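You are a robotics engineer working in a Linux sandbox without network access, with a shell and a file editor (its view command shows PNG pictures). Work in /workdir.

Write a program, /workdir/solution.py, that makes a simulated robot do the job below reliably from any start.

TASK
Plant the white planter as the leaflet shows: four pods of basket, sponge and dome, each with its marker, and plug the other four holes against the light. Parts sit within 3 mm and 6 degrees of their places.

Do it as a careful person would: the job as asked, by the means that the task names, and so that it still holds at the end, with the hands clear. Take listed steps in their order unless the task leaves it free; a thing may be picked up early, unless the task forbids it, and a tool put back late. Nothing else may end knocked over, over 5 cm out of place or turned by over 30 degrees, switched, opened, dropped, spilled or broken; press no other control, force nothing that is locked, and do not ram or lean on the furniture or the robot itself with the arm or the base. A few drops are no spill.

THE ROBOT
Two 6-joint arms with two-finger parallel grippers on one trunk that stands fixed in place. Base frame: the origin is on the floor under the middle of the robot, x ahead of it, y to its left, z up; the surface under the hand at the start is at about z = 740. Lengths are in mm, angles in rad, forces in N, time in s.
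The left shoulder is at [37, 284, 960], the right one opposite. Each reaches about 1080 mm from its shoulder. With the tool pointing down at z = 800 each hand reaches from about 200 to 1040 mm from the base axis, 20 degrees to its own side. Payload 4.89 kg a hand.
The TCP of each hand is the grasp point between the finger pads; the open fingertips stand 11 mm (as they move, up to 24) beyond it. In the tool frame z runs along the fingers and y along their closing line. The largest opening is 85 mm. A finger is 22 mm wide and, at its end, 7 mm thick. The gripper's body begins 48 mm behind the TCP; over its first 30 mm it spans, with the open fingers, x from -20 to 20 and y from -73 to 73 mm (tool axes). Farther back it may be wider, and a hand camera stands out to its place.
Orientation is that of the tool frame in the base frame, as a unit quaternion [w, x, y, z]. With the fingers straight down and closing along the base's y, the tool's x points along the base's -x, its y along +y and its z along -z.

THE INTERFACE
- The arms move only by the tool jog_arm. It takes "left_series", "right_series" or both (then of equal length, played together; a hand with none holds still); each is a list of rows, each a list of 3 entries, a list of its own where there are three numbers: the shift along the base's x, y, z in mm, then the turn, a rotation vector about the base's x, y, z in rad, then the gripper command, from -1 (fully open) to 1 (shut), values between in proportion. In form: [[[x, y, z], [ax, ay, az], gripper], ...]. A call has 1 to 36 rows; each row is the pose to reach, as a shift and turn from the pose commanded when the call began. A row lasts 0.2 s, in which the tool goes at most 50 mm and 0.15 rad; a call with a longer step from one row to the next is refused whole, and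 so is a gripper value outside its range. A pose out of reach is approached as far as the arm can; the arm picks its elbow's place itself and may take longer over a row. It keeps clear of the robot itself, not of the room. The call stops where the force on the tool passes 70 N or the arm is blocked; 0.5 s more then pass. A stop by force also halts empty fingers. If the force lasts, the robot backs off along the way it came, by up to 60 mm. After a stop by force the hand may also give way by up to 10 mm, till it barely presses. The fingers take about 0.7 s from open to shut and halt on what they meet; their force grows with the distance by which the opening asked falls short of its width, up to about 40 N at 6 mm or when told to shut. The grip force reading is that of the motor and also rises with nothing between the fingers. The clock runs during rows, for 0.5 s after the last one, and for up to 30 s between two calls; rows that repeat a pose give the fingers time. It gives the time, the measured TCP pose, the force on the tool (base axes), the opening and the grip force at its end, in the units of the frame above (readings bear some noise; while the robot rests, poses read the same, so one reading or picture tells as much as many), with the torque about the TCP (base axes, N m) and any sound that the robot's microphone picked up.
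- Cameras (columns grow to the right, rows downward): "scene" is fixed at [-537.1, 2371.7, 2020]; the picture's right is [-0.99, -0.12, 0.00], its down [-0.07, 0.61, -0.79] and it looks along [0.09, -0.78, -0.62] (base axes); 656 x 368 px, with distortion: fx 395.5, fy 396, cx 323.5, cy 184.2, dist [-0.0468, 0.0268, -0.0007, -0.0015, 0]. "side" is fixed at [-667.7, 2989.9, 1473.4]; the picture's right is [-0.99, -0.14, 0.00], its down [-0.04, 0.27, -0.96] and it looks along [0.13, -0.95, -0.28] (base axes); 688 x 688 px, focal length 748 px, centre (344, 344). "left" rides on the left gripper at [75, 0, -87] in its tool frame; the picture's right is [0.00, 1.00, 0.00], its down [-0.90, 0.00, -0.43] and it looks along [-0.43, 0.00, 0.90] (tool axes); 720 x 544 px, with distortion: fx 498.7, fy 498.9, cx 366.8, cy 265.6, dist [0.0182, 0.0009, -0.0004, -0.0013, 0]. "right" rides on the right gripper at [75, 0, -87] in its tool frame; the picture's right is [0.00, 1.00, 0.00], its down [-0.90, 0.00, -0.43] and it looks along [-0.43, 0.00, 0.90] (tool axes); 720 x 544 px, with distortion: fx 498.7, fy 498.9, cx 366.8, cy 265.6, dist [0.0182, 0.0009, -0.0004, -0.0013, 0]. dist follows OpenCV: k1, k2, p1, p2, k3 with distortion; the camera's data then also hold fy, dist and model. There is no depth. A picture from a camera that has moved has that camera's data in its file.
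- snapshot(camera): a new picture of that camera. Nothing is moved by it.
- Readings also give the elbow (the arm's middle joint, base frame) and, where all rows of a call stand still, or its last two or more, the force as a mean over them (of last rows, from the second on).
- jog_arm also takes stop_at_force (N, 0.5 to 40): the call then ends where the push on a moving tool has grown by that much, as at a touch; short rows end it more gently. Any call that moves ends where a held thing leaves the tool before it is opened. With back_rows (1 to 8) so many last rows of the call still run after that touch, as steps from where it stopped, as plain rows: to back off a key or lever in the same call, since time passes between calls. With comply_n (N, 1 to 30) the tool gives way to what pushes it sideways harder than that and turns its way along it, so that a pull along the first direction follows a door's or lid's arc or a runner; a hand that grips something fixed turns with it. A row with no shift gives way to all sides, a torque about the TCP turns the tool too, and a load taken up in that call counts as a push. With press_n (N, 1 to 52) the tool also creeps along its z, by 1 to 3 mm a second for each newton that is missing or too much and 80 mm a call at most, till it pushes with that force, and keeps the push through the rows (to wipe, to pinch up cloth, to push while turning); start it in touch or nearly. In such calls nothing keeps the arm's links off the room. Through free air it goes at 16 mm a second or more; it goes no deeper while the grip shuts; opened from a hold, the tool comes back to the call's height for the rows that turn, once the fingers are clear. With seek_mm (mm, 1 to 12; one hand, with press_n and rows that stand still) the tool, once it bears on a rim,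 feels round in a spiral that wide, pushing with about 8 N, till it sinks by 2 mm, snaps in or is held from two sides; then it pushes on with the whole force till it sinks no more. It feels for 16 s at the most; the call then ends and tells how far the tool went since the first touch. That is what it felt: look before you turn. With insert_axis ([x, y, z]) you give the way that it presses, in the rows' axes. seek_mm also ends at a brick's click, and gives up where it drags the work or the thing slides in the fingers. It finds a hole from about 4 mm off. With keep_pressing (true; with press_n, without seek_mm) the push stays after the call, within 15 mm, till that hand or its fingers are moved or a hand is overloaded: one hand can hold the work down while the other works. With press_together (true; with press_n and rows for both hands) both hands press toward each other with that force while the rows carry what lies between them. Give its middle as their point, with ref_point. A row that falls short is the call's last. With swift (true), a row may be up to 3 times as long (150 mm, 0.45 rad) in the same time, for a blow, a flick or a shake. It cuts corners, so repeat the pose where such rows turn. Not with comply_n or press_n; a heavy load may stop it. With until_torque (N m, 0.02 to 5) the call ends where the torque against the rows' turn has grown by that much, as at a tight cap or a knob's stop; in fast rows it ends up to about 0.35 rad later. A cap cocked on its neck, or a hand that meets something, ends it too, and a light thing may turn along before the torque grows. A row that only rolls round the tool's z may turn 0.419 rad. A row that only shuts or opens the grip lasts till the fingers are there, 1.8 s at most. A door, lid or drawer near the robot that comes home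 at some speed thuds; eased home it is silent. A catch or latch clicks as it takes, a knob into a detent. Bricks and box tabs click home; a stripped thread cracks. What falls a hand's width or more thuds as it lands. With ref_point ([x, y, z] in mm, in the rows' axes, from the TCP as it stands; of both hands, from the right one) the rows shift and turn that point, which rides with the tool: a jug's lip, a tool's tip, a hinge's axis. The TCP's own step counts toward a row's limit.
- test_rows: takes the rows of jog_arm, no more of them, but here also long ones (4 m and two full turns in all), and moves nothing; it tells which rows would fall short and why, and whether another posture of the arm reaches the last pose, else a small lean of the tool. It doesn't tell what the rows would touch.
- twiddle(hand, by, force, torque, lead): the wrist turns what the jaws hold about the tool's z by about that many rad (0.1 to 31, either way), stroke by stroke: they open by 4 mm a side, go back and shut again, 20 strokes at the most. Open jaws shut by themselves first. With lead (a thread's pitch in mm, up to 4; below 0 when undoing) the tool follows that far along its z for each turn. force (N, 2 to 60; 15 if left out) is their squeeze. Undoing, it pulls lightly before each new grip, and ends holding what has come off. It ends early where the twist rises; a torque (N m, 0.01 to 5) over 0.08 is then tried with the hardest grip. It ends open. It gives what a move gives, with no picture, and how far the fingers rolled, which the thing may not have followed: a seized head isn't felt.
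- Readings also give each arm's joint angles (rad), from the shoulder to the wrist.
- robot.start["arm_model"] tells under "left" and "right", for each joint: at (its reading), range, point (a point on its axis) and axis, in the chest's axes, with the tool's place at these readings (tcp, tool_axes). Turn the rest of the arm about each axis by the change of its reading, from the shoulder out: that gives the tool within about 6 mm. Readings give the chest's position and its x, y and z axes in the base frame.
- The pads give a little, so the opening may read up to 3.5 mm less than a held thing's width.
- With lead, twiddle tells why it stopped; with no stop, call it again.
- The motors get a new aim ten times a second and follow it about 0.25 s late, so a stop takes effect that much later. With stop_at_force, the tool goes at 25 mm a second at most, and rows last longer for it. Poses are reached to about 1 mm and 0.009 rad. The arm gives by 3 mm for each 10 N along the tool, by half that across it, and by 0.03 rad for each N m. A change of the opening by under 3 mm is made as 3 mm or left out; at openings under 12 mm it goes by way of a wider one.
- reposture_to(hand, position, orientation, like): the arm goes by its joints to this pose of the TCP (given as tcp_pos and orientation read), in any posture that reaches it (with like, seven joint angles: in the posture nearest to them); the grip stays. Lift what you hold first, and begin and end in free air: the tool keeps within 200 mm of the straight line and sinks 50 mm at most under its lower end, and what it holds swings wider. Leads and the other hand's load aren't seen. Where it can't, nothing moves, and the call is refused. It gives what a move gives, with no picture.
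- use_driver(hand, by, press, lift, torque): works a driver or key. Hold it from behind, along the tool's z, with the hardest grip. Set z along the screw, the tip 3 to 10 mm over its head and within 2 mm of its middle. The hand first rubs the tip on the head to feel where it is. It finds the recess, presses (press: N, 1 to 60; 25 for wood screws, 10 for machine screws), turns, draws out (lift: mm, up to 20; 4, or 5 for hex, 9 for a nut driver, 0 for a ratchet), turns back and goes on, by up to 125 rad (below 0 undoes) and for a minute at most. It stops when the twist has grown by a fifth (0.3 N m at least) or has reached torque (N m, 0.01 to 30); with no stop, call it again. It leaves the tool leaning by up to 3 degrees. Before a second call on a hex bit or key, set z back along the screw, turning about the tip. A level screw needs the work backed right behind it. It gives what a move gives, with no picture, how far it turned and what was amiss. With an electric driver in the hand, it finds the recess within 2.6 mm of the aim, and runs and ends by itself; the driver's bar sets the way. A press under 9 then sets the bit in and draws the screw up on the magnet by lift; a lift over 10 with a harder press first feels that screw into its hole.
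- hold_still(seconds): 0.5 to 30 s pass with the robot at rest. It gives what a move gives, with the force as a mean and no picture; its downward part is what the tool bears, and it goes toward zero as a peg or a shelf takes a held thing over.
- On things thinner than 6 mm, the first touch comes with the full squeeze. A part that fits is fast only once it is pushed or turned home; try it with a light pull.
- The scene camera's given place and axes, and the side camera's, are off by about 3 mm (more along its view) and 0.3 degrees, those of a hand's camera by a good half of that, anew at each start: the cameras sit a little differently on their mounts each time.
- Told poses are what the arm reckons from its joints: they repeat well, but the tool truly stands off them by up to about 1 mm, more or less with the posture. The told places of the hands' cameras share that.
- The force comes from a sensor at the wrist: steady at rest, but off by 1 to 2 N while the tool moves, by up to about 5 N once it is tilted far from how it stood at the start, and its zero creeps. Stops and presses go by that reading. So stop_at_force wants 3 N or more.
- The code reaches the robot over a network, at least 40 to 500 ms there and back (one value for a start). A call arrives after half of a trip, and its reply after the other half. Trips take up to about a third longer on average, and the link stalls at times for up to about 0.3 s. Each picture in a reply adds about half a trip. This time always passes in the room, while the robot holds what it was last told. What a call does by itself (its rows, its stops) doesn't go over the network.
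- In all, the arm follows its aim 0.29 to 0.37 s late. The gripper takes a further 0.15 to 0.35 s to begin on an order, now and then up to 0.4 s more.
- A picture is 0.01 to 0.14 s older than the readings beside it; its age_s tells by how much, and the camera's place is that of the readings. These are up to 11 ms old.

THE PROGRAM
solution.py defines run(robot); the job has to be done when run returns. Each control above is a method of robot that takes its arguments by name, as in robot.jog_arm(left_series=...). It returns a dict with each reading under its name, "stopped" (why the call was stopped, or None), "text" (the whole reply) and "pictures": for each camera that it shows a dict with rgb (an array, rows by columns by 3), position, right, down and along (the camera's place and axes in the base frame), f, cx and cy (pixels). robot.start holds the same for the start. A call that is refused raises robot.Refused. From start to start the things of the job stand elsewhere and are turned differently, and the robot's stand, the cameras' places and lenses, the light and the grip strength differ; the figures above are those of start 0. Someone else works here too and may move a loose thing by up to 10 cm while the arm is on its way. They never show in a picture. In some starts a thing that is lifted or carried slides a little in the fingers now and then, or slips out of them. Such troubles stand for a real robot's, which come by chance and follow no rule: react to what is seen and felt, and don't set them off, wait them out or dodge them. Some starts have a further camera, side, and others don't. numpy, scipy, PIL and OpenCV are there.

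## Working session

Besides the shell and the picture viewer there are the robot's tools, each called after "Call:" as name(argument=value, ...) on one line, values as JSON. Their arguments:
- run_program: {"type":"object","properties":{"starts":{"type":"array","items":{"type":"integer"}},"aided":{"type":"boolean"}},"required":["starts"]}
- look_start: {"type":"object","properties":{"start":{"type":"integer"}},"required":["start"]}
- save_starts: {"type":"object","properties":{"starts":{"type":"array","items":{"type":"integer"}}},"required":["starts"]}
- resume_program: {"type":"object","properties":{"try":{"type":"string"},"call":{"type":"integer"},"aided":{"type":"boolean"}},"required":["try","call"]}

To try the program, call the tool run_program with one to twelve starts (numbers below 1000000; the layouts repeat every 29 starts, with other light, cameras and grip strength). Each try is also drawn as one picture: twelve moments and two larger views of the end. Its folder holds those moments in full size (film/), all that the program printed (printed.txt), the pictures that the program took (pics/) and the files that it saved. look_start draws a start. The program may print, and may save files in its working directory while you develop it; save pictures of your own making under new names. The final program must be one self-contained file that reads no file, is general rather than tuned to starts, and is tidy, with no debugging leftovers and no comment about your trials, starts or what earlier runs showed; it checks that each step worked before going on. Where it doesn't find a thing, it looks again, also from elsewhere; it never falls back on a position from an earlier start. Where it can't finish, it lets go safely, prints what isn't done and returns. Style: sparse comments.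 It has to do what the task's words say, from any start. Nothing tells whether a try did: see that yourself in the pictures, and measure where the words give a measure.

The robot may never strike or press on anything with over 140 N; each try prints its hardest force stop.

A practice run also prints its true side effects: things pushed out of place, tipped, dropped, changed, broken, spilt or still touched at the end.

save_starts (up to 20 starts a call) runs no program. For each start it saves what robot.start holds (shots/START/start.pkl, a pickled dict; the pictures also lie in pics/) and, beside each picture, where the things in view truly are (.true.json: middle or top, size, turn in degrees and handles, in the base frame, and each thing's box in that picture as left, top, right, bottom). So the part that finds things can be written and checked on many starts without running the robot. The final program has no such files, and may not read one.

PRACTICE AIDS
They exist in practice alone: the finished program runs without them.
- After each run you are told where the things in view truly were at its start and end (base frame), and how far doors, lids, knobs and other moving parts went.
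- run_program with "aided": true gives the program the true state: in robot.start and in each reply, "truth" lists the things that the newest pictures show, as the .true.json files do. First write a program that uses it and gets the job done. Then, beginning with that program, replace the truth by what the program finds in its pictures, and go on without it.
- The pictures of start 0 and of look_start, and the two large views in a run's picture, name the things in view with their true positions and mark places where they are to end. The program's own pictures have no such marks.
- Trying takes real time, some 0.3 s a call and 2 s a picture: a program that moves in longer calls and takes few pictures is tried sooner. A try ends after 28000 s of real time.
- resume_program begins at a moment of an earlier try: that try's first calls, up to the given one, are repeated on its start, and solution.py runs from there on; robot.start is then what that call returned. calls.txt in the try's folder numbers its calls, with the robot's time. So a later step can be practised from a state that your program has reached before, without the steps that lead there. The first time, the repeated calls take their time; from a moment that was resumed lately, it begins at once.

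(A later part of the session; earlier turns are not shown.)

```bash
cd /workdir && cat src/z_dev.py; ls runs dev; cat dev/replay.py
```

```text
# ======== DEV HOOKS (not in the final program)
import pickle as _pk, time as _tm, traceback as _tb, sys as _sys
_LOG=[]; _T0=_tm.time(); _STATE={'n':0,'truth':None,'t':0,'job':None}; _STATES={}; _OUT=[]
def _plain(q): return q and (q.kind.name,q.p.copy(),q.R.copy(),q.cut)
def _state():
    j=_STATE['job']; r=j and j.room
    if not r: return None
    fr=_sys._getframe(2); names=[]
    while fr: names.append(fr.f_code.co_name); fr=fr.f_back
    return dict(planter=r.planter.copy(),table=r.table,leaflet=r.leaflet,boards={k:v[1].copy() for k,v in r.boards.items()},set=set(r.set),loose=[_plain(q) for q in r.loose],colours=dict(j.colours),stack=names,
        arms={a.name:(a.mount_error.copy(),a.wood,_plain(a.held),a.asked) for a in(j.left,j.right)})
class _Rec:
    def __init__(s,r): s.r=r; s.start=r.start; s.Refused=r.Refused; _LOG.append(('start',None,s.slim(r.start)))
    def slim(s,o):
        o=dict(o); o['pictures']={k:{a:b for a,b in v.items() if a!='rgb'} for k,v in (o.get('pictures') or {}).items()}; return o
    def __getattr__(s,n):
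        f=getattr(s.r,n)
        def g(**k):
            o=f(**k); _STATE['n']+=1; _STATE['t']=o.get('time',_STATE['t']); _LOG.append((n,k,s.slim(o)))
            if n=='snapshot': _STATES[_STATE['n']]=_state()
            if o.get('truth'): _STATE['truth']=o['truth']
            if o.get('stopped'): _p('   stopped:',o['stopped'][:70])
            if 'heard' in o['text']: _p('   heard:',o['text'].partition('heard:')[2].partition('\n')[0])
            return o
        return g
def _p(*a): _OUT.append('[%d %.0f] '%(_STATE['n'],_STATE['t'])+' '.join(map(str,a)))
_print=print
def print(*a): _p('>>',*a); (str(a[0]).startswith('Trying') and len(_OUT) and sum('>> Trying' in l for l in _OUT)>8) or _print(_STATE['n'],*[str(x)[:110] for x in a])
def _d(q): return '%s %s t%.0f az%.0f m%.2f%s'%(q.kind.name[:6],q.p.round(1).tolist(),q.tilt,np.degrees(np.arctan2(q.axis[1],q.axis[0])),q.misfit,' sunk' if q.cut>-99 else '')
def _true(q):
    T=_STATE['truth']
    if not T: return None
    T=T['things'] if isinstance(T,dict) else T
    c=[t for t in T if q.kind.name.split()[0] in t['name'] and 'board' not in t['name'] and norm(q.p-t['centre'])<45]
    return min(c,key=lambda t:norm(q.p-t['centre'])) if c else None
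def _tr(q):
    t=_true(q); return ' | true d%s t%d y%d'%((q.p-t['centre']).round(1).tolist(),t['tilt'],t['yaw']) if t else ''
def _wrap(o,n,after):
    f=getattr(o,n,None) if not isinstance(o,dict) else o.get(n)
    if f is None: return
    def g(*a,**k):
        t=_tm.time(); r=f(*a,**k)
        try: after(r,_tm.time()-t,*a,**k)
        except Exception: _p(_tb.format_exc())
        return r
    if isinstance(o,dict): o[n]=g
    else: setattr(o,n,g)
_G=globals()
_wrap(Job,'__init__',lambda r,t,j,*a:_STATE.update(job=j))
_wrap(Job,'examine',lambda r,t,*a,**k:_p('examine',_d(r),_tr(r)))
def _loose(j): return ' '.join('%s(%d,%d t%d m%.2f)'%(q.kind.name[:4],q.p[0],q.p[1],q.tilt,q.misfit) for q in j.room.loose)
_wrap(Job,'scan',lambda r,t,j,*a:_p('scan',j.arm.name,j.room.boards[j.arm.sign][1].round(),_loose(j)))
_wrap(Job,'look_around',lambda r,t,j,spot,*a,**k:_p('look_around',j.arm.name,np.round(spot),'%.0fs'%t,_loose(j)))
_wrap(Job,'calibrate',lambda r,t,j:_p('calibrate',j.room.planter.round(1),j.arm.mount_error[:3].round(1),j.colours.values()))
_wrap(_G,'plan_grasp',lambda r,t,room,arm,part,*a:_p('plan',r and 'c%.1f w%s open%d tool tilt %.0f lean %.0f twist %.0f site %s'%(r.cost,r.grip.width,r.opening,angle(r.R[:,2],-Z),angle(r.R[:,2],-part.axis),arm.posture(r.p,r.R).twist,r.site),'%.1fs'%t))
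_wrap(Job,'take',lambda r,t,j,part,plan:_p('took ask%.1f w%.1f f%.1f'%(j.arm.asked,j.arm.opening,j.arm.squeeze),j.arm.held.p.round(1)))
def _inh(arm,view):
    q=arm.carried(*view.tool); t=_true(q)
    return '| true-prior(tool) %s t%d/%.0f'%(((t['centre']-q.p)@view.tool[1]).round(1).tolist(),t['tilt'],q.tilt) if t else ''
_wrap(Job,'measure_held',lambda r,t,j,view,*a:_p('held',(r.p-j.arm.held.p).round(1),'rot%.1f'%(angle(r.axis,j.arm.held.axis)),_inh(j.arm,view)))
_wrap(_G,'fit_planter',lambda r,t,views,pose,*a,**k:k.get('doubt') and _p('deck',(r[0]-pose).round(2),r[1]))
_wrap(Room,'in_place',lambda r,t,room,views,kind,site:_p('in_place',kind.name,site,r,getattr(room,'_dbg',''),_tr(room.seated(kind,site))))
_f=Job.let_go
def _lg(j,opening):
    arm=j.arm
    if arm.held is not None: _p('release',_d(arm.carried(arm.at,arm.axes)),'F',arm.force.round(1).tolist(),'w%.1f'%arm.opening)
    _f(j,opening)
Job.let_go=_lg
_run=run
def run(robot):
    try: _run(_Rec(robot))
    except Exception: _print(_tb.format_exc()[-700:]); _p(_tb.format_exc())
    finally:
        _p('end real %.0fs cpu %.0fs'%(_tm.time()-_T0,_tm.process_time()))
        if type(robot).__name__!='Replay':
            _pk.dump(_LOG,open('log.pkl','wb')); _pk.dump(_STATES,open('states.pkl','wb')); open('dev.txt','w').write('\n'.join(_OUT)+'\n')
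dev:
calls.py
cam.py
data.py
e.py
e_dome.py
e_dome2.py
e_survey.py
exbase.py
explore0.py
lib.py
mont.py
pics.py
prof.py
replay.py
restate.py
t.py
t1.py
t10.py
t11.py
t12.py
t13.py
t14.py
t15.py
t16.py
t17.py
t18.py
t2.py
t3.py
t4.py
t5.py
t6.py
t7.py
t8.py
t9.py
x.sh

runs:
002_start1
004_start0
005_start0
006_start0
007_start0
008_start0
009_start100
009_start101
010_start102
010_start103
010_start104
010_start105
010_start106
010_start107
010_start108
010_start109
010_start110
010_start111
010_start112
010_start113
011_start114
011_start115
011_start116
011_start117
011_start118
011_start119
011_start120
011_start121
011_start122
011_start123
011_start124
011_start125
012_start126
012_start127
012_start128
013_start0
014_start0
015_start0
015_start1
016_start0
016_start2
016_start6
017_start2
017_start6
018_start2
019_start1
019_start2
020_start1
021_start1
021_start6
022_start0
022_start1
023_start0
024_start0
025_start1
import sys,glob,pickle,json,numpy as np,cv2
sys.path.insert(0,'/workdir/dev')
import lib
from lib import *
class Run:
    def __init__(s,name):
        s.dir=glob.glob('/workdir/runs/%s*'%name)[0]; s.L=pickle.load(open(s.dir+'/log.pkl','rb'))
        F=sorted([x for x in glob.glob(s.dir+'/pics/*.png') if not x.split('/')[-1].startswith('000')],key=lambda x:int(x.split('/')[-1].split('_')[0]))
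        s.N=dict(zip([i for i,l in enumerate(s.L) if l[0]=='snapshot'],F))
    def reply(s,i):
        o=dict(s.L[i][2])
        if i in s.N:
            cam=s.L[i][1]['camera']; o['pictures']={cam:dict(o['pictures'][cam],rgb=cv2.imread(s.N[i])[:,:,::-1].copy())}
        return o
    def truth(s,i):
        while not s.L[i][2].get('truth'): i-=1
        return s.L[i][2]['truth']
    def state(s,i):
        "job state saved by the dev hooks at or before call i"
        S=pickle.load(open(s.dir+'/states.pkl','rb')); return S[max(k for k in S if k<=i)]
class Done(BaseException): pass
class Replay:
    Refused=RuntimeError
    def __init__(s,run,until=10**9): s.run=run; s.start=run.L[0][2]; s.i=0; s.until=until
    def next(s,n,k):
        s.i+=1
        if s.i>s.until or s.i>=len(s.run.L) or s.run.L[s.i][0]!=n: raise Done
        return s.run.reply(s.i)
    def jog_arm(s,**k): return s.next('jog_arm',k)
    def snapshot(s,**k): return s.next('snapshot',k)
def job_at(run,until):
    r=Replay(run,until); j=Job(r)
    try: j.plant()
    except Done: pass
    return j,r.i
def view_at(run,j,i):
    k=i
    cam=run.L[i][1]['camera']; arm=getattr(j,cam)
    while run.L[k][0]=='snapshot': k-=1
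    arm.read(run.L[k][2]); r=Replay(run); r.i=i-1; arm.robot=r
    return arm.look()
def part_of(t): return t and Part(KINDS[t[0]],t[1],t[2],t[3])
def case(run,i):
    "job, arm and view as they were at snapshot i, built with the present code"
    if not hasattr(run,'S'): run.S=pickle.load(open(run.dir+'/states.pkl','rb'))
    s=run.S[i]; j=Job(Replay(run)); r=j.room=Room.__new__(Room)
    r.planter,r.table,r.leaflet,r.set=s['planter'],s['table'],s['leaflet'],set(s['set']); j.colours=s['colours']
    r.boards={k:(BASKET_BOARD if k>0 else DOME_BOARD,p) for k,p in s['boards'].items()}; r.loose=[part_of(t) for t in s['loose']]
    for a in(j.left,j.right):
        a.mount_error,a.wood,h,a.asked=s['arms'][a.name]; a.held=part_of(h)
    v=view_at(run,j,i); v.arm.p,v.arm.R=v.tool
    return j,v.arm,v
def snaps(run,inside):
    if not hasattr(run,'S'): run.S=pickle.load(open(run.dir+'/states.pkl','rb'))
    return [i for i,s in run.S.items() if s and inside in s['stack']]
def true_of(run,i,q):
    T=run.L[i][2].get('truth') or []; T=T['things'] if isinstance(T,dict) else T
    c=[t for t in T if q.kind.name.split()[0] in t['name'] and 'board' not in t['name'] and norm(q.p-t['centre'])<45]
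    return min(c,key=lambda t:norm(q.p-t['centre'])) if c else None
```

Call:
run_program(starts=[104,119], aided=true)

```text
start 104: the program ran to its end; ended at 1450 s after 644 calls; force stops 0; side effects: none; picture: runs/026_start104/film.png
truly, at the start (base frame, mm): white planter middle [750.0, -12.0, 787.0], turned -97.0 degrees; pod basket middle [575.0, 215.0, 773.0], turned -149.0 degrees; sown peat sponge middle [559.0, 389.0, 750.0], turned 165.0 degrees; pod dome middle [614.0, -144.0, 756.0], turned -99.0 degrees; hole plug middle [575.0, -275.0, 759.0], turned -145.0 degrees; basil marker middle [594.0, -385.0, 794.0], turned -94.0 degrees; pod basket middle [687.0, 295.0, 773.0], turned 121.0 degrees; sown peat sponge middle [648.0, 370.0, 759.0], turned 128.0 degrees; pod dome middle [675.0, -250.0, 765.0], turned -94.0 degrees; hole plug middle [670.0, -323.0, 759.0], turned -69.0 degrees; dill marker middle [666.0, -389.0, 794.0], turned -94.0 degrees; pod basket middle [758.0, 187.0, 755.0], turned -145.0 degrees; sown peat sponge middle [704.0, 358.0, 768.0], turned -83.0 degrees; pod dome middle [747.0, -254.0, 765.0], turned -94.0 degrees; hole plug middle [742.0, -327.0, 759.0], turned -44.0 degrees; thyme marker middle [738.0, -394.0, 794.0], turned -94.0 degrees
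truly, at the end (base frame, mm): white planter middle [750.0, -12.0, 787.0], turned -97.0 degrees; pod basket middle [733.0, 111.0, 810.0], turned -150.0 degrees; sown peat sponge middle [770.0, -111.0, 807.0], turned -10.0 degrees; pod dome middle [733.0, 110.0, 844.0], turned -73.0 degrees; hole plug middle [707.0, -105.0, 835.0], turned -96.0 degrees; basil marker middle [729.0, 80.0, 847.0], turned -96.0 degrees; pod basket middle [716.0, -33.0, 810.0], turned 97.0 degrees; sown peat sponge middle [733.0, 111.0, 807.0], turned 30.0 degrees; pod dome middle [716.0, -33.0, 844.0], turned -72.0 degrees; hole plug middle [724.0, 39.0, 835.0], turned 83.0 degrees; dill marker middle [783.0, 0.0, 847.0], turned -97.0 degrees; pod basket middle [771.0, -111.0, 810.0], turned -48.0 degrees; sown peat sponge middle [716.0, -33.0, 807.0], turned -97.0 degrees; pod dome middle [771.0, -112.0, 844.0], turned -87.0 degrees; hole plug middle [779.0, -40.0, 835.0], turned 84.0 degrees; thyme marker middle [712.0, -63.0, 847.0], turned -96.0 degrees
326 Trying again: the fingers met something on the way to the dome
344 Trying again: the fingers met something on the way to the dome
363 Trying again: the fingers met something on the way to the dome
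382 Trying again: the dome is no longer where it was
436 Trying again: the plug is no longer where it was
514 Trying again: the plug slipped out of the fingers

start 119: the program ran to its end; ended at 2438 s after 963 calls; force stops 0; side effects: none; picture: runs/026_start119/film.png
truly, at the start (base frame, mm): white planter middle [717.0, -12.0, 787.0], turned 103.0 degrees; pod basket middle [517.0, 259.0, 752.0], turned 70.0 degrees; sown peat sponge middle [582.0, 286.0, 768.0], turned -5.0 degrees; pod dome middle [568.0, -119.0, 757.0], turned -170.0 degrees; hole plug middle [544.0, -309.0, 751.0], turned -63.0 degrees; basil marker middle [601.0, -384.0, 794.0], turned -90.0 degrees; pod basket middle [673.0, 251.0, 773.0], turned -90.0 degrees; sown peat sponge middle [646.0, 356.0, 768.0], turned -56.0 degrees; pod dome middle [644.0, -249.0, 765.0], turned -64.0 degrees; hole plug middle [673.0, -317.0, 759.0], turned -65.0 degrees; dill marker middle [673.0, -384.0, 794.0], turned -90.0 degrees; pod basket middle [745.0, 251.0, 773.0], turned -90.0 degrees; sown peat sponge middle [745.0, 326.0, 768.0], turned -90.0 degrees; pod dome middle [745.0, -244.0, 765.0], turned -90.0 degrees; hole plug middle [745.0, -317.0, 759.0], turned -40.0 degrees; thyme marker middle [745.0, -384.0, 794.0], turned -90.0 degrees
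truly, at the end (base frame, mm): white planter middle [717.0, -12.0, 787.0], turned 103.0 degrees; pod basket middle [696.0, -64.0, 810.0], turned -168.0 degrees; sown peat sponge middle [697.0, -64.0, 807.0], turned -28.0 degrees; pod dome middle [742.0, 20.0, 844.0], turned -168.0 degrees; hole plug middle [713.0, -135.0, 835.0], turned 103.0 degrees; basil marker middle [767.0, -90.0, 847.0], turned 103.0 degrees; pod basket middle [665.0, 76.0, 810.0], turned -107.0 degrees; sown peat sponge middle [665.0, 75.0, 807.0], turned -74.0 degrees; pod dome middle [697.0, -64.0, 844.0], turned -52.0 degrees; hole plug middle [726.0, 90.0, 835.0], turned 103.0 degrees; dill marker middle [689.0, -35.0, 847.0], turned 103.0 degrees; pod basket middle [743.0, 20.0, 810.0], turned -107.0 degrees; sown peat sponge middle [743.0, 19.0, 807.0], turned -108.0 degrees; pod dome middle [775.0, -120.0, 844.0], turned -78.0 degrees; hole plug middle [680.0, 5.0, 835.0], turned 104.0 degrees; thyme marker middle [735.0, 50.0, 847.0], turned 103.0 degrees
334 Trying again: the plug was not gripped
413 Trying again: the plug was not gripped
483 Trying again: the dill marker slipped out of the fingers
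508 Trying again: the dill marker is no longer where it was
589 Trying again: the mint marker is no longer where it was
642 Trying again: the mint marker is no longer where it was
730 Trying again: the mint marker is no longer where it was
754 Trying again: the mint marker is no longer where it was
963 Set but not confirmed: the dome at hole 1
963 Not done: the mint marker at hole 8
```

```bash
cd /workdir && cat runs/026_start104/dev.txt | cut -c1-230
```

```text
[17 29] calibrate [750.1 -12.  263.2] [ 0.3  0.8 -0.9] dict_values([0, 3, 4, 7])
[24 42] scan right [ 707. -316.  -94.] basi(594,-384 t0 m0.21) dill(666,-389 t0 m0.30) thym(738,-393 t0 m0.18) mint(809,-398 t0 m0.22) plug(670,-322 t0 m0.08) dome(818,-258 t0 m0.09) dome(746,-253 t0 m0.10) plug(742,-327 t0 m0.08)
[32 72] calibrate [750.5 -11.7 263.1] [ 0.  -0.1  3.1] dict_values([0, 3, 4, 7])
[39 86] scan left [708. 286. -90.] basi(594,-384 t0 m0.21) dill(666,-389 t0 m0.30) thym(738,-393 t0 m0.18) mint(809,-398 t0 m0.22) plug(670,-322 t0 m0.08) dome(818,-258 t0 m0.09) dome(746,-253 t0 m0.10) plug(742,-327 t0 m0.08) plu
[43 104] examine basket [575.5, 215.3, 773.0] t0 az0 m0.11  | true d[0.5, 0.3, 0.0] t0 y-149
[43 104] plan c0.6 w41.5 open56 tool tilt 0 lean 0 twist 8 site 0 1.4s
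[50 120] took ask36.0 w40.8 f17.4 [-0.3  0.2 36.8]
[52 122] held [ 0. -0. -0.] rot0.0 | true-prior(tool) [1.0, 0.5, -0.4] t0/0
[54 126] deck [ 0.28 -0.24 -0.08] 76
[56 131] release basket [733.6, 110.2, 820.0] t0 az50 m0.00 F [0.8, -0.2, 0.8] w40.8
[62 142] examine basket [688.1, 295.9, 773.0] t0 az0 m0.22  | true d[1.1, 0.9, 0.0] t0 y121
[62 142] plan c0.6 w41.5 open56 tool tilt 0 lean 0 twist -1 site 4 0.6s
[69 160] took ask36.0 w41.6 f20.4 [ 0.2  0.1 36.6]
[71 162] held [-0.  0. -0.] rot0.0 | true-prior(tool) [0.4, -0.3, 0.0] t0/0
[73 167] deck [-0.19 -0.03  0.09] 118
[75 172] release basket [715.7, -33.2, 820.2] t0 az-89 m0.00 F [0.4, -0.4, 0.4] w41.6
[81 184] examine basket [757.5, 187.7, 758.2] t79 az-87 m0.12  | true d[-0.5, 0.7, 3.2] t77 y-145
[81 184] plan c13.0 w41.5 open56 tool tilt 11 lean 90 twist -81 site None 6.4s
[88 208] took ask36.0 w42.0 f21.4 [18.3  0.1 13. ]
[91 219] release basket [788.8, 450.1, 759.2] t82 az90 m0.00 F [1.1, 0.6, 3.0] w42.0
[98 233] examine basket [831.5, 186.4, 756.7] t73 az-92 m0.09 
[98 233] plan c12.1 w41.5 open56 tool tilt 7 lean 80 twist -85 site None 6.5s
[105 252] took ask36.0 w42.0 f20.8 [22.3  0.1 18.1]
[108 263]    stopped: stopped in row 10 (left hand): the force on the tool changed by as muc
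[108 263] release basket [638.9, 499.8, 758.4] t80 az60 m0.00 F [0.2, -0.7, 0.7] w42.0
[114 274] examine basket [639.9, 500.5, 755.8] t78 az61 m0.11 
[114 274] plan c2.2 w41.5 open56 tool tilt 38 lean 40 twist 25 site 3 0.4s
[122 291] took ask36.0 w41.6 f21.3 [14.4 -0.1 30.4]
[124 296] held [-0.  0.  0.] rot0.0 
[126 302] deck [-0.39  0.1   0.02] 53
[128 307] release basket [787.4, 30.4, 826.6] t0 az96 m0.00 F [-0.3, 0.7, 1.3] w41.6
[134 318] examine basket [788.1, 449.6, 755.6] t78 az87 m0.18  | true d[0.1, 0.6, 0.6] t77 y32
[134 318] plan c2.3 w41.5 open56 tool tilt 38 lean 40 twist 55 site 7 0.4s
[141 334] took ask36.0 w42.0 f21.1 [15.  -0.  31.2]
[144 340] held [-0.  0. -0.] rot0.0 | true-prior(tool) [0.6, -1.1, 1.2] t1/0
[146 346] deck [-0.26  0.13  0.01] 34
[148 351] release basket [770.0, -111.6, 825.5] t0 az-27 m0.00 F [-0.6, 0.4, 1.6] w42.0
[154 362] deck [ 0.39 -0.05  0.02] 370
[154 362] in_place basket 0 True 0.91  | true d[-0.3, 0.2, 0.5] t0 y-151
[154 362] in_place basket 3 True 0.96 
[154 362] in_place basket 4 True 0.97  | true d[0.6, 0.2, 0.5] t0 y97
[154 362] in_place basket 7 True 0.97  | true d[0.6, -0.9, 0.5] t0 y-48
[158 372] examine sponge [648.3, 370.7, 759.0] t0 az0 m0.10  | true d[0.3, -0.3, 0.0] t0 y128
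[158 372] plan c1.5 w23.5 open38 tool tilt 0 lean 0 twist 67 site 0 3.4s
[166 393] took ask20.0 w22.8 f5.4 [ 0.1 -0.  29.9]
[168 397] held [ 0. -0.  0.] rot0.0 | true-prior(tool) [0.1, -0.2, -0.3] t0/0
[170 401] deck [ 0.31 -0.11  0.  ] 51
[172 406] release sponge [733.5, 109.5, 830.2] t0 az52 m0.00 F [0.2, -0.2, 0.7] w22.8
[178 417] examine sponge [704.3, 358.4, 768.0] t0 az0 m0.12  | true d[0.3, 0.4, 0.0] t0 y-83
[178 417] plan c1.2 w23.5 open38 tool tilt 0 lean 0 twist -6 site 4 1.6s
[185 434] took ask20.0 w22.8 f5.8 [-0.2  0.1 29.3]
[187 436] held [-0. -0. -0.] rot0.0 | true-prior(tool) [0.3, 0.0, 0.3] t0/0
[189 440] deck [0.57 0.11 0.01] 82
[191 446] release sponge [716.7, -33.0, 830.2] t0 az130 m0.00 F [0.5, 0.2, 0.4] w22.8
[197 457] examine sponge [816.6, 325.9, 768.0] t0 az0 m0.22 sunk 
[197 457] plan c1.2 w23.5 open38 tool tilt 0 lean 0 twist -3 site 3 1.1s
[204 474] took ask20.0 w22.8 f6.7 [ 0.2  0.  30.1]
[206 476] held [ 0. -0. -0.] rot0.0 
[208 480] deck [-0.31  0.03  0.09] 103
[210 485] release sponge [788.2, 31.0, 829.8] t0 az-151 m0.00 F [0.8, -0.5, 0.2] w22.8
[216 497] examine sponge [559.0, 388.7, 750.2] t86 az93 m0.11  | true d[0.0, -0.3, 0.2] t84 y165
[216 497] plan c4.9 w23.5 open38 tool tilt 46 lean 40 twist 49 site 7 1.3s
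[224 516] took ask20.0 w22.8 f6.7 [ 3.8  0.  30.8]
[227 522] held [ 0. -0. -0.] rot0.0 | true-prior(tool) [1.4, -0.8, 0.8] t2/0
[229 528] deck [-0.73  0.02 -0.05] 31
[231 534] release sponge [770.7, -112.1, 835.7] t0 az36 m0.00 F [-1.0, 0.9, 1.2] w22.8
[237 544] deck [ 0.31  0.08 -0.06] 368
[237 544] in_place basket 0 True 0.89  | true d[-0.1, -0.7, 0.5] t0 y-150
[237 544] in_place sponge 0 True 0.89  | true d[-0.1, -0.7, 0.0] t0 y30
[237 544] in_place basket 3 True 0.97 
[237 544] in_place sponge 3 True 0.97 
[237 544] in_place basket 4 True 0.97  | true d[-0.2, 0.3, 0.5] t0 y97
[237 544] in_place sponge 4 True 0.97  | true d[-0.2, 0.3, 0.0] t0 y-97
[237 544] in_place basket 7 True 0.97  | true d[0.7, -0.8, 0.5] t0 y-48
[237 544] in_place sponge 7 True 0.97  | true d[1.7, -0.8, 0.0] t0 y-10
[243 561] examine dome [675.2, -250.3, 765.0] t0 az0 m0.19  | true d[0.2, -0.3, 0.0] t0 y-94
[243 561] plan c0.2 w32.65 open32 tool tilt 0 lean 0 twist -3 site 4 1.1s
[252 583] took ask32.8 w33.6 f1.4 [ 0.2  0.  18.4]
[254 585] held [-0. -0.  0.] rot0.0 | true-prior(tool) [-1.1, 0.0, -0.4] t0/0
[256 589] deck [ 0.24 -0.5  -0.02] 89
[258 593] release dome [715.8, -33.0, 844.3] t0 az93 m0.00 F [0.2, 0.2, 0.1] w33.6
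[265 608] examine dome [747.1, -254.8, 765.0] t0 az0 m0.14  | true d[0.1, -0.8, 0.0] t0 y-94
[265 608] plan c0.2 w32.65 open32 tool tilt 0 lean 0 twist -3 site 7 0.3s
[272 626] took ask32.4 w33.2 f1.8 [ 0.5  0.  19. ]
[274 628] held [ 0.  0. -0.] rot0.0 | true-prior(tool) [-1.4, 0.8, 0.1] t0/0
[276 631] deck [-1.01  0.06 -0.09] 100
[278 636] release dome [769.8, -111.9, 843.8] t0 az-76 m0.00 F [0.2, -0.3, 0.9] w33.2
[284 648] examine dome [818.5, -259.2, 765.0] t0 az0 m0.05 
[284 648] plan c0.2 w32.65 open32 tool tilt 0 lean 0 twist -2 site 3 0.2s
[290 663] took ask32.4 w33.2 f1.0 [-0.1 -0.  19.2]
[292 665] held [ 0. -0. -0.] rot0.0 
[294 670] deck [0.19 0.03 0.07] 107
[296 674] release dome [787.9, 31.3, 844.7] t0 az-163 m0.00 F [0.0, -0.1, 0.5] w33.2
[302 686] examine dome [613.9, -144.4, 756.0] t178 az-34 m0.12  | true d[-0.1, -0.4, 0.0] t180 y-99
[302 686] plan c15.5 w39 open54 tool tilt 32 lean 150 twist -3 site None 0.2s
[310 702] took ask34.4 w36.8 f6.5 [ 4.9  0.  23.5]
[313 711] release dome [564.2, 0.0, 760.0] t90 az90 m0.00 F [-0.5, 1.4, 2.7] w36.8
[320 730] examine dome [566.8, 1.7, 755.3] t100 az-98 m0.18  | true d[0.8, -4.3, -1.7] t110 y174
[320 730] plan c13.1 w32.65 open32 tool tilt 10 lean 90 twist -66 site None 0.1s
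[326 743]    stopped: stopped in row 7 (left hand): the force on the tool changed by as much
[326 743] >> Trying again: the fingers met something on the way to the dome
[334 756] look_around left [564.   0. 760.] 5s basi(594,-384 t0 m0.21) dill(666,-389 t0 m0.30) thym(738,-393 t0 m0.18) mint(809,-398 t0 m0.22) plug(670,-322 t0 m0.08) plug(742,-327 t0 m0.08) plug(813,-331 t0 m0.09) plug(575,-275 t
[338 767] examine dome [565.6, 7.5, 757.6] t51 az62 m0.13  | true d[2.6, -0.5, 0.6] t110 y-169
[338 767] plan c1.7 w32.65 open32 tool tilt 11 lean 40 twist 84 site 0 0.1s
[344 781]    stopped: stopped in row 10 (left hand): the force on the tool changed by as muc
[344 781] >> Trying again: the fingers met something on the way to the dome
[352 795] look_around left [567.   2. 755.] 5s basi(594,-384 t0 m0.21) dill(666,-389 t0 m0.30) thym(738,-393 t0 m0.18) mint(809,-398 t0 m0.22) plug(670,-322 t0 m0.08) plug(742,-327 t0 m0.08) plug(813,-331 t0 m0.09) plug(575,-275 t
[358 810] examine dome [564.3, 5.1, 757.8] t42 az20 m0.18  | true d[2.3, -1.9, 0.8] t110 y-168
[358 810] plan c2.2 w32.65 open32 tool tilt 12 lean 30 twist -8 site 0 0.1s
[363 821]    stopped: stopped in row 10 (right hand): the force on the tool changed by as mu
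[363 821] >> Trying again: the fingers met something on the way to the dome
[372 838] look_around right [566.   8. 758.] 5s basi(594,-384 t0 m0.21) dill(666,-389 t0 m0.30) thym(738,-393 t0 m0.18) mint(809,-398 t0 m0.22) plug(670,-322 t0 m0.08) plug(742,-327 t0 m0.08) plug(813,-331 t0 m0.09) plug(575,-275 
[377 851] examine dome [563.8, 3.7, 758.3] t97 az117 m0.10  | true d[-0.2, -0.3, 1.3] t104 y-165
[377 851] plan c7.4 w32.65 open32 tool tilt 3 lean 100 twist -35 site None 0.1s
[382 862] >> Trying again: the dome is no longer where it was
[388 872] look_around left [564.   5. 758.] 5s basi(594,-384 t0 m0.21) dill(666,-389 t0 m0.30) thym(738,-393 t0 m0.18) mint(809,-398 t0 m0.22) plug(670,-322 t0 m0.08) plug(742,-327 t0 m0.08) plug(813,-331 t0 m0.09) plug(575,-275 t
[393 887] examine dome [563.7, 3.3, 756.0] t97 az118 m0.11  | true d[-0.3, -0.7, -1.0] t104 y-165
[393 887] plan c9.7 w39 open54 tool tilt 37 lean 60 twist -106 site None 0.2s
[400 900] took ask37.5 w38.0 f1.6 [ 8.2 -0.  11.2]
[402 908] release dome [564.4, -0.4, 764.1] t1 az-124 m0.00 F [0.1, 1.6, -0.6] w38.0
[409 927] examine dome [560.9, -1.7, 756.0] t0 az0 m0.11  | true d[-0.1, 0.3, 0.0] t0 y-156
[409 927] plan c-1.2 w32.65 open32 tool tilt 0 lean 0 twist -77 site 0 0.2s
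[416 944] took ask32.4 w32.8 f1.6 [ 0.2 -0.  18.7]
[418 948] held [-0.  0. -0.] rot0.0 | true-prior(tool) [-0.3, -0.2, -0.1] t0/0
[420 952] deck [ 0.55 -0.05  0.02] 45
[422 956] release dome [733.0, 110.4, 843.9] t0 az-117 m0.00 F [0.5, 0.4, 1.1] w32.8
[428 966] deck [ 0.24  0.16 -0.08] 404
[428 966] in_place dome 0 True 0.78  | true d[0.3, 0.0, 0.0] t0 y-73
[428 966] in_place dome 3 True 0.8 
[428 966] in_place dome 4 True 0.82  | true d[-0.1, 0.1, 0.0] t0 y-72
[428 966] in_place dome 7 True 0.78  | true d[-0.2, -0.1, 0.0] t0 y-87
[433 982] examine plug [568.1, -279.4, 758.5] t167 az123 m0.08  | true d[-6.9, -4.4, -0.5] t0 y-145
[433 982] plan c15.4 w39.5 open54 tool tilt 17 lean 150 twist -52 site None 0.3s
[436 987] >> Trying again: the plug is no longer where it was
[442 998] look_around right [ 575. -275.  759.] 5s basi(594,-384 t0 m0.21) dill(666,-389 t0 m0.30) thym(738,-393 t0 m0.18) mint(809,-398 t0 m0.22) plug(670,-322 t0 m0.08) plug(742,-327 t0 m0.08) plug(813,-331 t0 m0.09) plug(568,-2
[447 1011] examine plug [670.3, -322.4, 759.0] t0 az0 m0.07  | true d[0.3, 0.6, 0.0] t0 y-69
[447 1011] plan c0.8 w3 open24 tool tilt 0 lean 0 twist -63 site 2 0.2s
[454 1026] took ask0.0 w2.4 f30.0 [ 0.2 -0.  26. ]
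[457 1032] held [-0.  0.  0.] rot0.0 | true-prior(tool) [-0.1, 0.2, 0.1] t1/0
[459 1037] deck [-0.09 -0.34  0.  ] 81
[461 1042] release plug [724.5, 38.4, 835.6] t0 az171 m0.00 F [-1.1, 0.2, 2.4] w2.4
[467 1057] examine plug [741.2, -327.7, 759.0] t0 az0 m0.13  | true d[-0.8, -0.7, 0.0] t0 y-44
[467 1057] plan c1.2 w3 open24 tool tilt 0 lean 0 twist -34 site 5 0.2s
[474 1072] took ask0.0 w2.4 f29.6 [-5.1  0.  25.8]
[477 1077] held [ 0. -0. -0.] rot0.0 | true-prior(tool) [-1.1, -0.2, -0.4] t0/0
[479 1082] deck [-0.38 -0.19  0.01] 70
[481 1087] release plug [778.7, -40.7, 835.4] t0 az-147 m0.00 F [-0.9, -0.6, 2.8] w2.4
[487 1100] examine plug [813.5, -332.3, 759.0] t0 az0 m0.09 
[487 1100] plan c2.0 w3 open14 tool tilt 10 lean 10 twist -13 site 1 0.4s
[494 1116] took ask0.0 w2.4 f29.5 [ 1.3 -0.  27.5]
[496 1120] held [-0.  0.  0.] rot0.0 
[498 1126] deck [-0.1  -0.17 -0.01] 61
[500 1131]    stopped: stopped in row 10 (right hand): the force on the tool changed by as mu
[500 1131] release plug [795.9, 101.1, 837.2] t0 az-174 m0.00 F [-0.8, 0.3, 0.3] w2.4
[506 1144] examine plug [574.9, -275.9, 759.0] t0 az0 m0.13  | true d[-0.1, -0.9, 0.0] t0 y-145
[506 1144] plan c0.1 w3 open24 tool tilt 0 lean 0 twist 32 site 6 0.1s
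[513 1160] took ask0.0 w2.4 f29.2 [ 0.3 -0.  25.6]
[514 1163]    stopped: stopped in row 8 (right hand): the held thing left the tool; the comma
[514 1163] >> Trying again: the plug slipped out of the fingers
[520 1174] look_around right [ 575. -236.  845.] 7s basi(594,-384 t0 m0.21) dill(666,-389 t0 m0.30) thym(738,-393 t0 m0.18) mint(809,-398 t0 m0.22) plug(545,-243 t0 m0.06)
[524 1186] examine plug [545.9, -243.8, 751.6] t0 az0 m0.10  | true d[0.9, 0.2, 0.6] t5 y-129
[524 1186] plan c1.1 w3 open24 tool tilt 0 lean 0 twist 47 site 6 0.1s
[531 1200] took ask0.0 w2.4 f29.6 [-0.2  0.  26.3]
[533 1202] held [-0.  0. -0.] rot0.0 | true-prior(tool) [-0.3, 0.5, -0.1] t4/1
[535 1205] deck [0.52 0.14 0.1 ] 62
[537 1210] release plug [707.7, -105.1, 836.3] t0 az62 m0.00 F [-1.3, -0.5, 3.2] w2.4
[544 1225] deck [ 0.18  0.33 -0.1 ] 265
[544 1225] in_place plug 1 True 0.8 
[544 1225] in_place plug 2 True 0.89  | true d[0.7, -0.7, 0.5] t0 y83
[544 1225] in_place plug 5 True 0.79  | true d[0.6, -0.8, 0.5] t0 y84
[544 1225] in_place plug 6 True 0.86  | true d[0.4, 0.4, 0.5] t0 y-96
[548 1234] examine basil  [593.9, -384.8, 794.0] t0 az0 m0.07 sunk  | true d[-0.1, 0.2, 0.0] t0 y-94
[548 1234] plan c1.0 w3 open24 tool tilt 0 lean 0 twist 98 site 0 0.5s
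[556 1254] took ask0.0 w2.8 f30.2 [-0.1 -0.1 49.4]
[558 1256] held [ 0.5 -0.   3.2] rot0.8 | true-prior(tool) [-0.3, 0.4, 6.1] t0/0
[560 1261] deck [-0.24  0.    0.02] 97
[562 1267]    stopped: stopped in row 13 (right hand): the force on the tool changed by as mu
[562 1267] release basil  [729.8, 78.6, 849.5] t0 az-130 m0.00 F [-1.3, -1.0, -0.1] w2.8
[569 1281] examine dill m [665.9, -389.5, 794.0] t0 az0 m0.14 sunk  | true d[-0.1, -0.5, 0.0] t0 y-94
[569 1281] plan c1.0 w3 open24 tool tilt 0 lean 0 twist 96 site 3 0.5s
[577 1302] took ask0.0 w2.8 f30.4 [-0.3 -0.  50.3]
[579 1303] held [-0.  0. -0.] rot0.0 | true-prior(tool) [-1.0, 0.1, -0.1] t0/0
[581 1308] deck [-0.66 -0.16  0.1 ] 98
[583 1314] release dill m [783.2, -0.3, 847.0] t0 az43 m0.00 F [-1.8, -0.4, 2.1] w2.8
[590 1328] examine thyme  [737.4, -394.2, 794.0] t0 az0 m0.13 sunk  | true d[-0.6, -0.2, 0.0] t0 y-94
[590 1328] plan c1.0 w3 open24 tool tilt 0 lean 0 twist 95 site 4 0.5s
[598 1349] took ask0.0 w2.8 f30.8 [-0.1 -0.1 50.2]
[600 1351] held [-0. -0. -0.] rot0.0 | true-prior(tool) [-0.3, 0.1, 0.2] t0/0
[602 1356] deck [ 0.38  0.1  -0.04] 95
[604 1361] release thyme  [712.3, -63.8, 846.6] t0 az-137 m0.00 F [-1.5, -0.2, 2.4] w2.8
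[610 1374] examine mint m [809.3, -399.1, 794.0] t0 az0 m0.13 sunk 
[610 1374] plan c1.2 w3 open24 tool tilt 10 lean 10 twist 92 site 7 0.3s
[618 1394] took ask0.0 w2.8 f30.7 [-5.5 -0.1 49.6]
[620 1395] held [0. 0. 0.] rot0.0 
[622 1400] deck [-0.46  0.11 -0.03] 44
[624 1405] release mint m [766.1, -143.5, 846.9] t0 az71 m0.00 F [-0.9, -0.9, 1.9] w2.8
[631 1420] deck [ 0.97 -0.55 -0.  ] 158
[631 1420] in_place basil marker 0 True 0.81  | true d[0.6, -1.5, 0.0] t0 y-96
[631 1420] in_place dill marker 3 False 0.48  | true d[1.5, -0.6, 0.0] t0 y-97
[635 1427] in_place dill marker 3 True 0.73  | true d[1.5, -0.6, 0.0] t0 y-97
[635 1427] in_place dome 0 True 0.85  | true d[0.3, -0.7, 0.0] t0 y-73
[635 1427] in_place dome 3 False 0.66 
[639 1435] in_place dome 3 True 0.84 
[639 1435] in_place dome 4 True 0.93  | true d[0.1, -0.7, 0.0] t0 y-72
[639 1435] in_place dome 7 False 0.71  | true d[-0.0, -0.8, 0.0] t0 y-87
[643 1444] in_place dome 7 True 0.78  | true d[-0.0, -0.8, 0.0] t0 y-87
[643 1444] in_place mint marker 7 True 0.66 
[643 1444] in_place plug 1 True 0.85 
[643 1444] in_place plug 2 True 0.86  | true d[0.7, -1.2, 0.5] t0 y83
[643 1444] in_place plug 5 True 0.79  | true d[0.6, -1.3, 0.5] t0 y84
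[643 1444] in_place plug 6 True 0.8  | true d[0.5, -0.1, 0.5] t0 y-96
[643 1444] in_place thyme marker 4 True 0.83  | true d[0.4, -1.4, 0.0] t0 y-96
[644 1450] end real 638s cpu 103s
```

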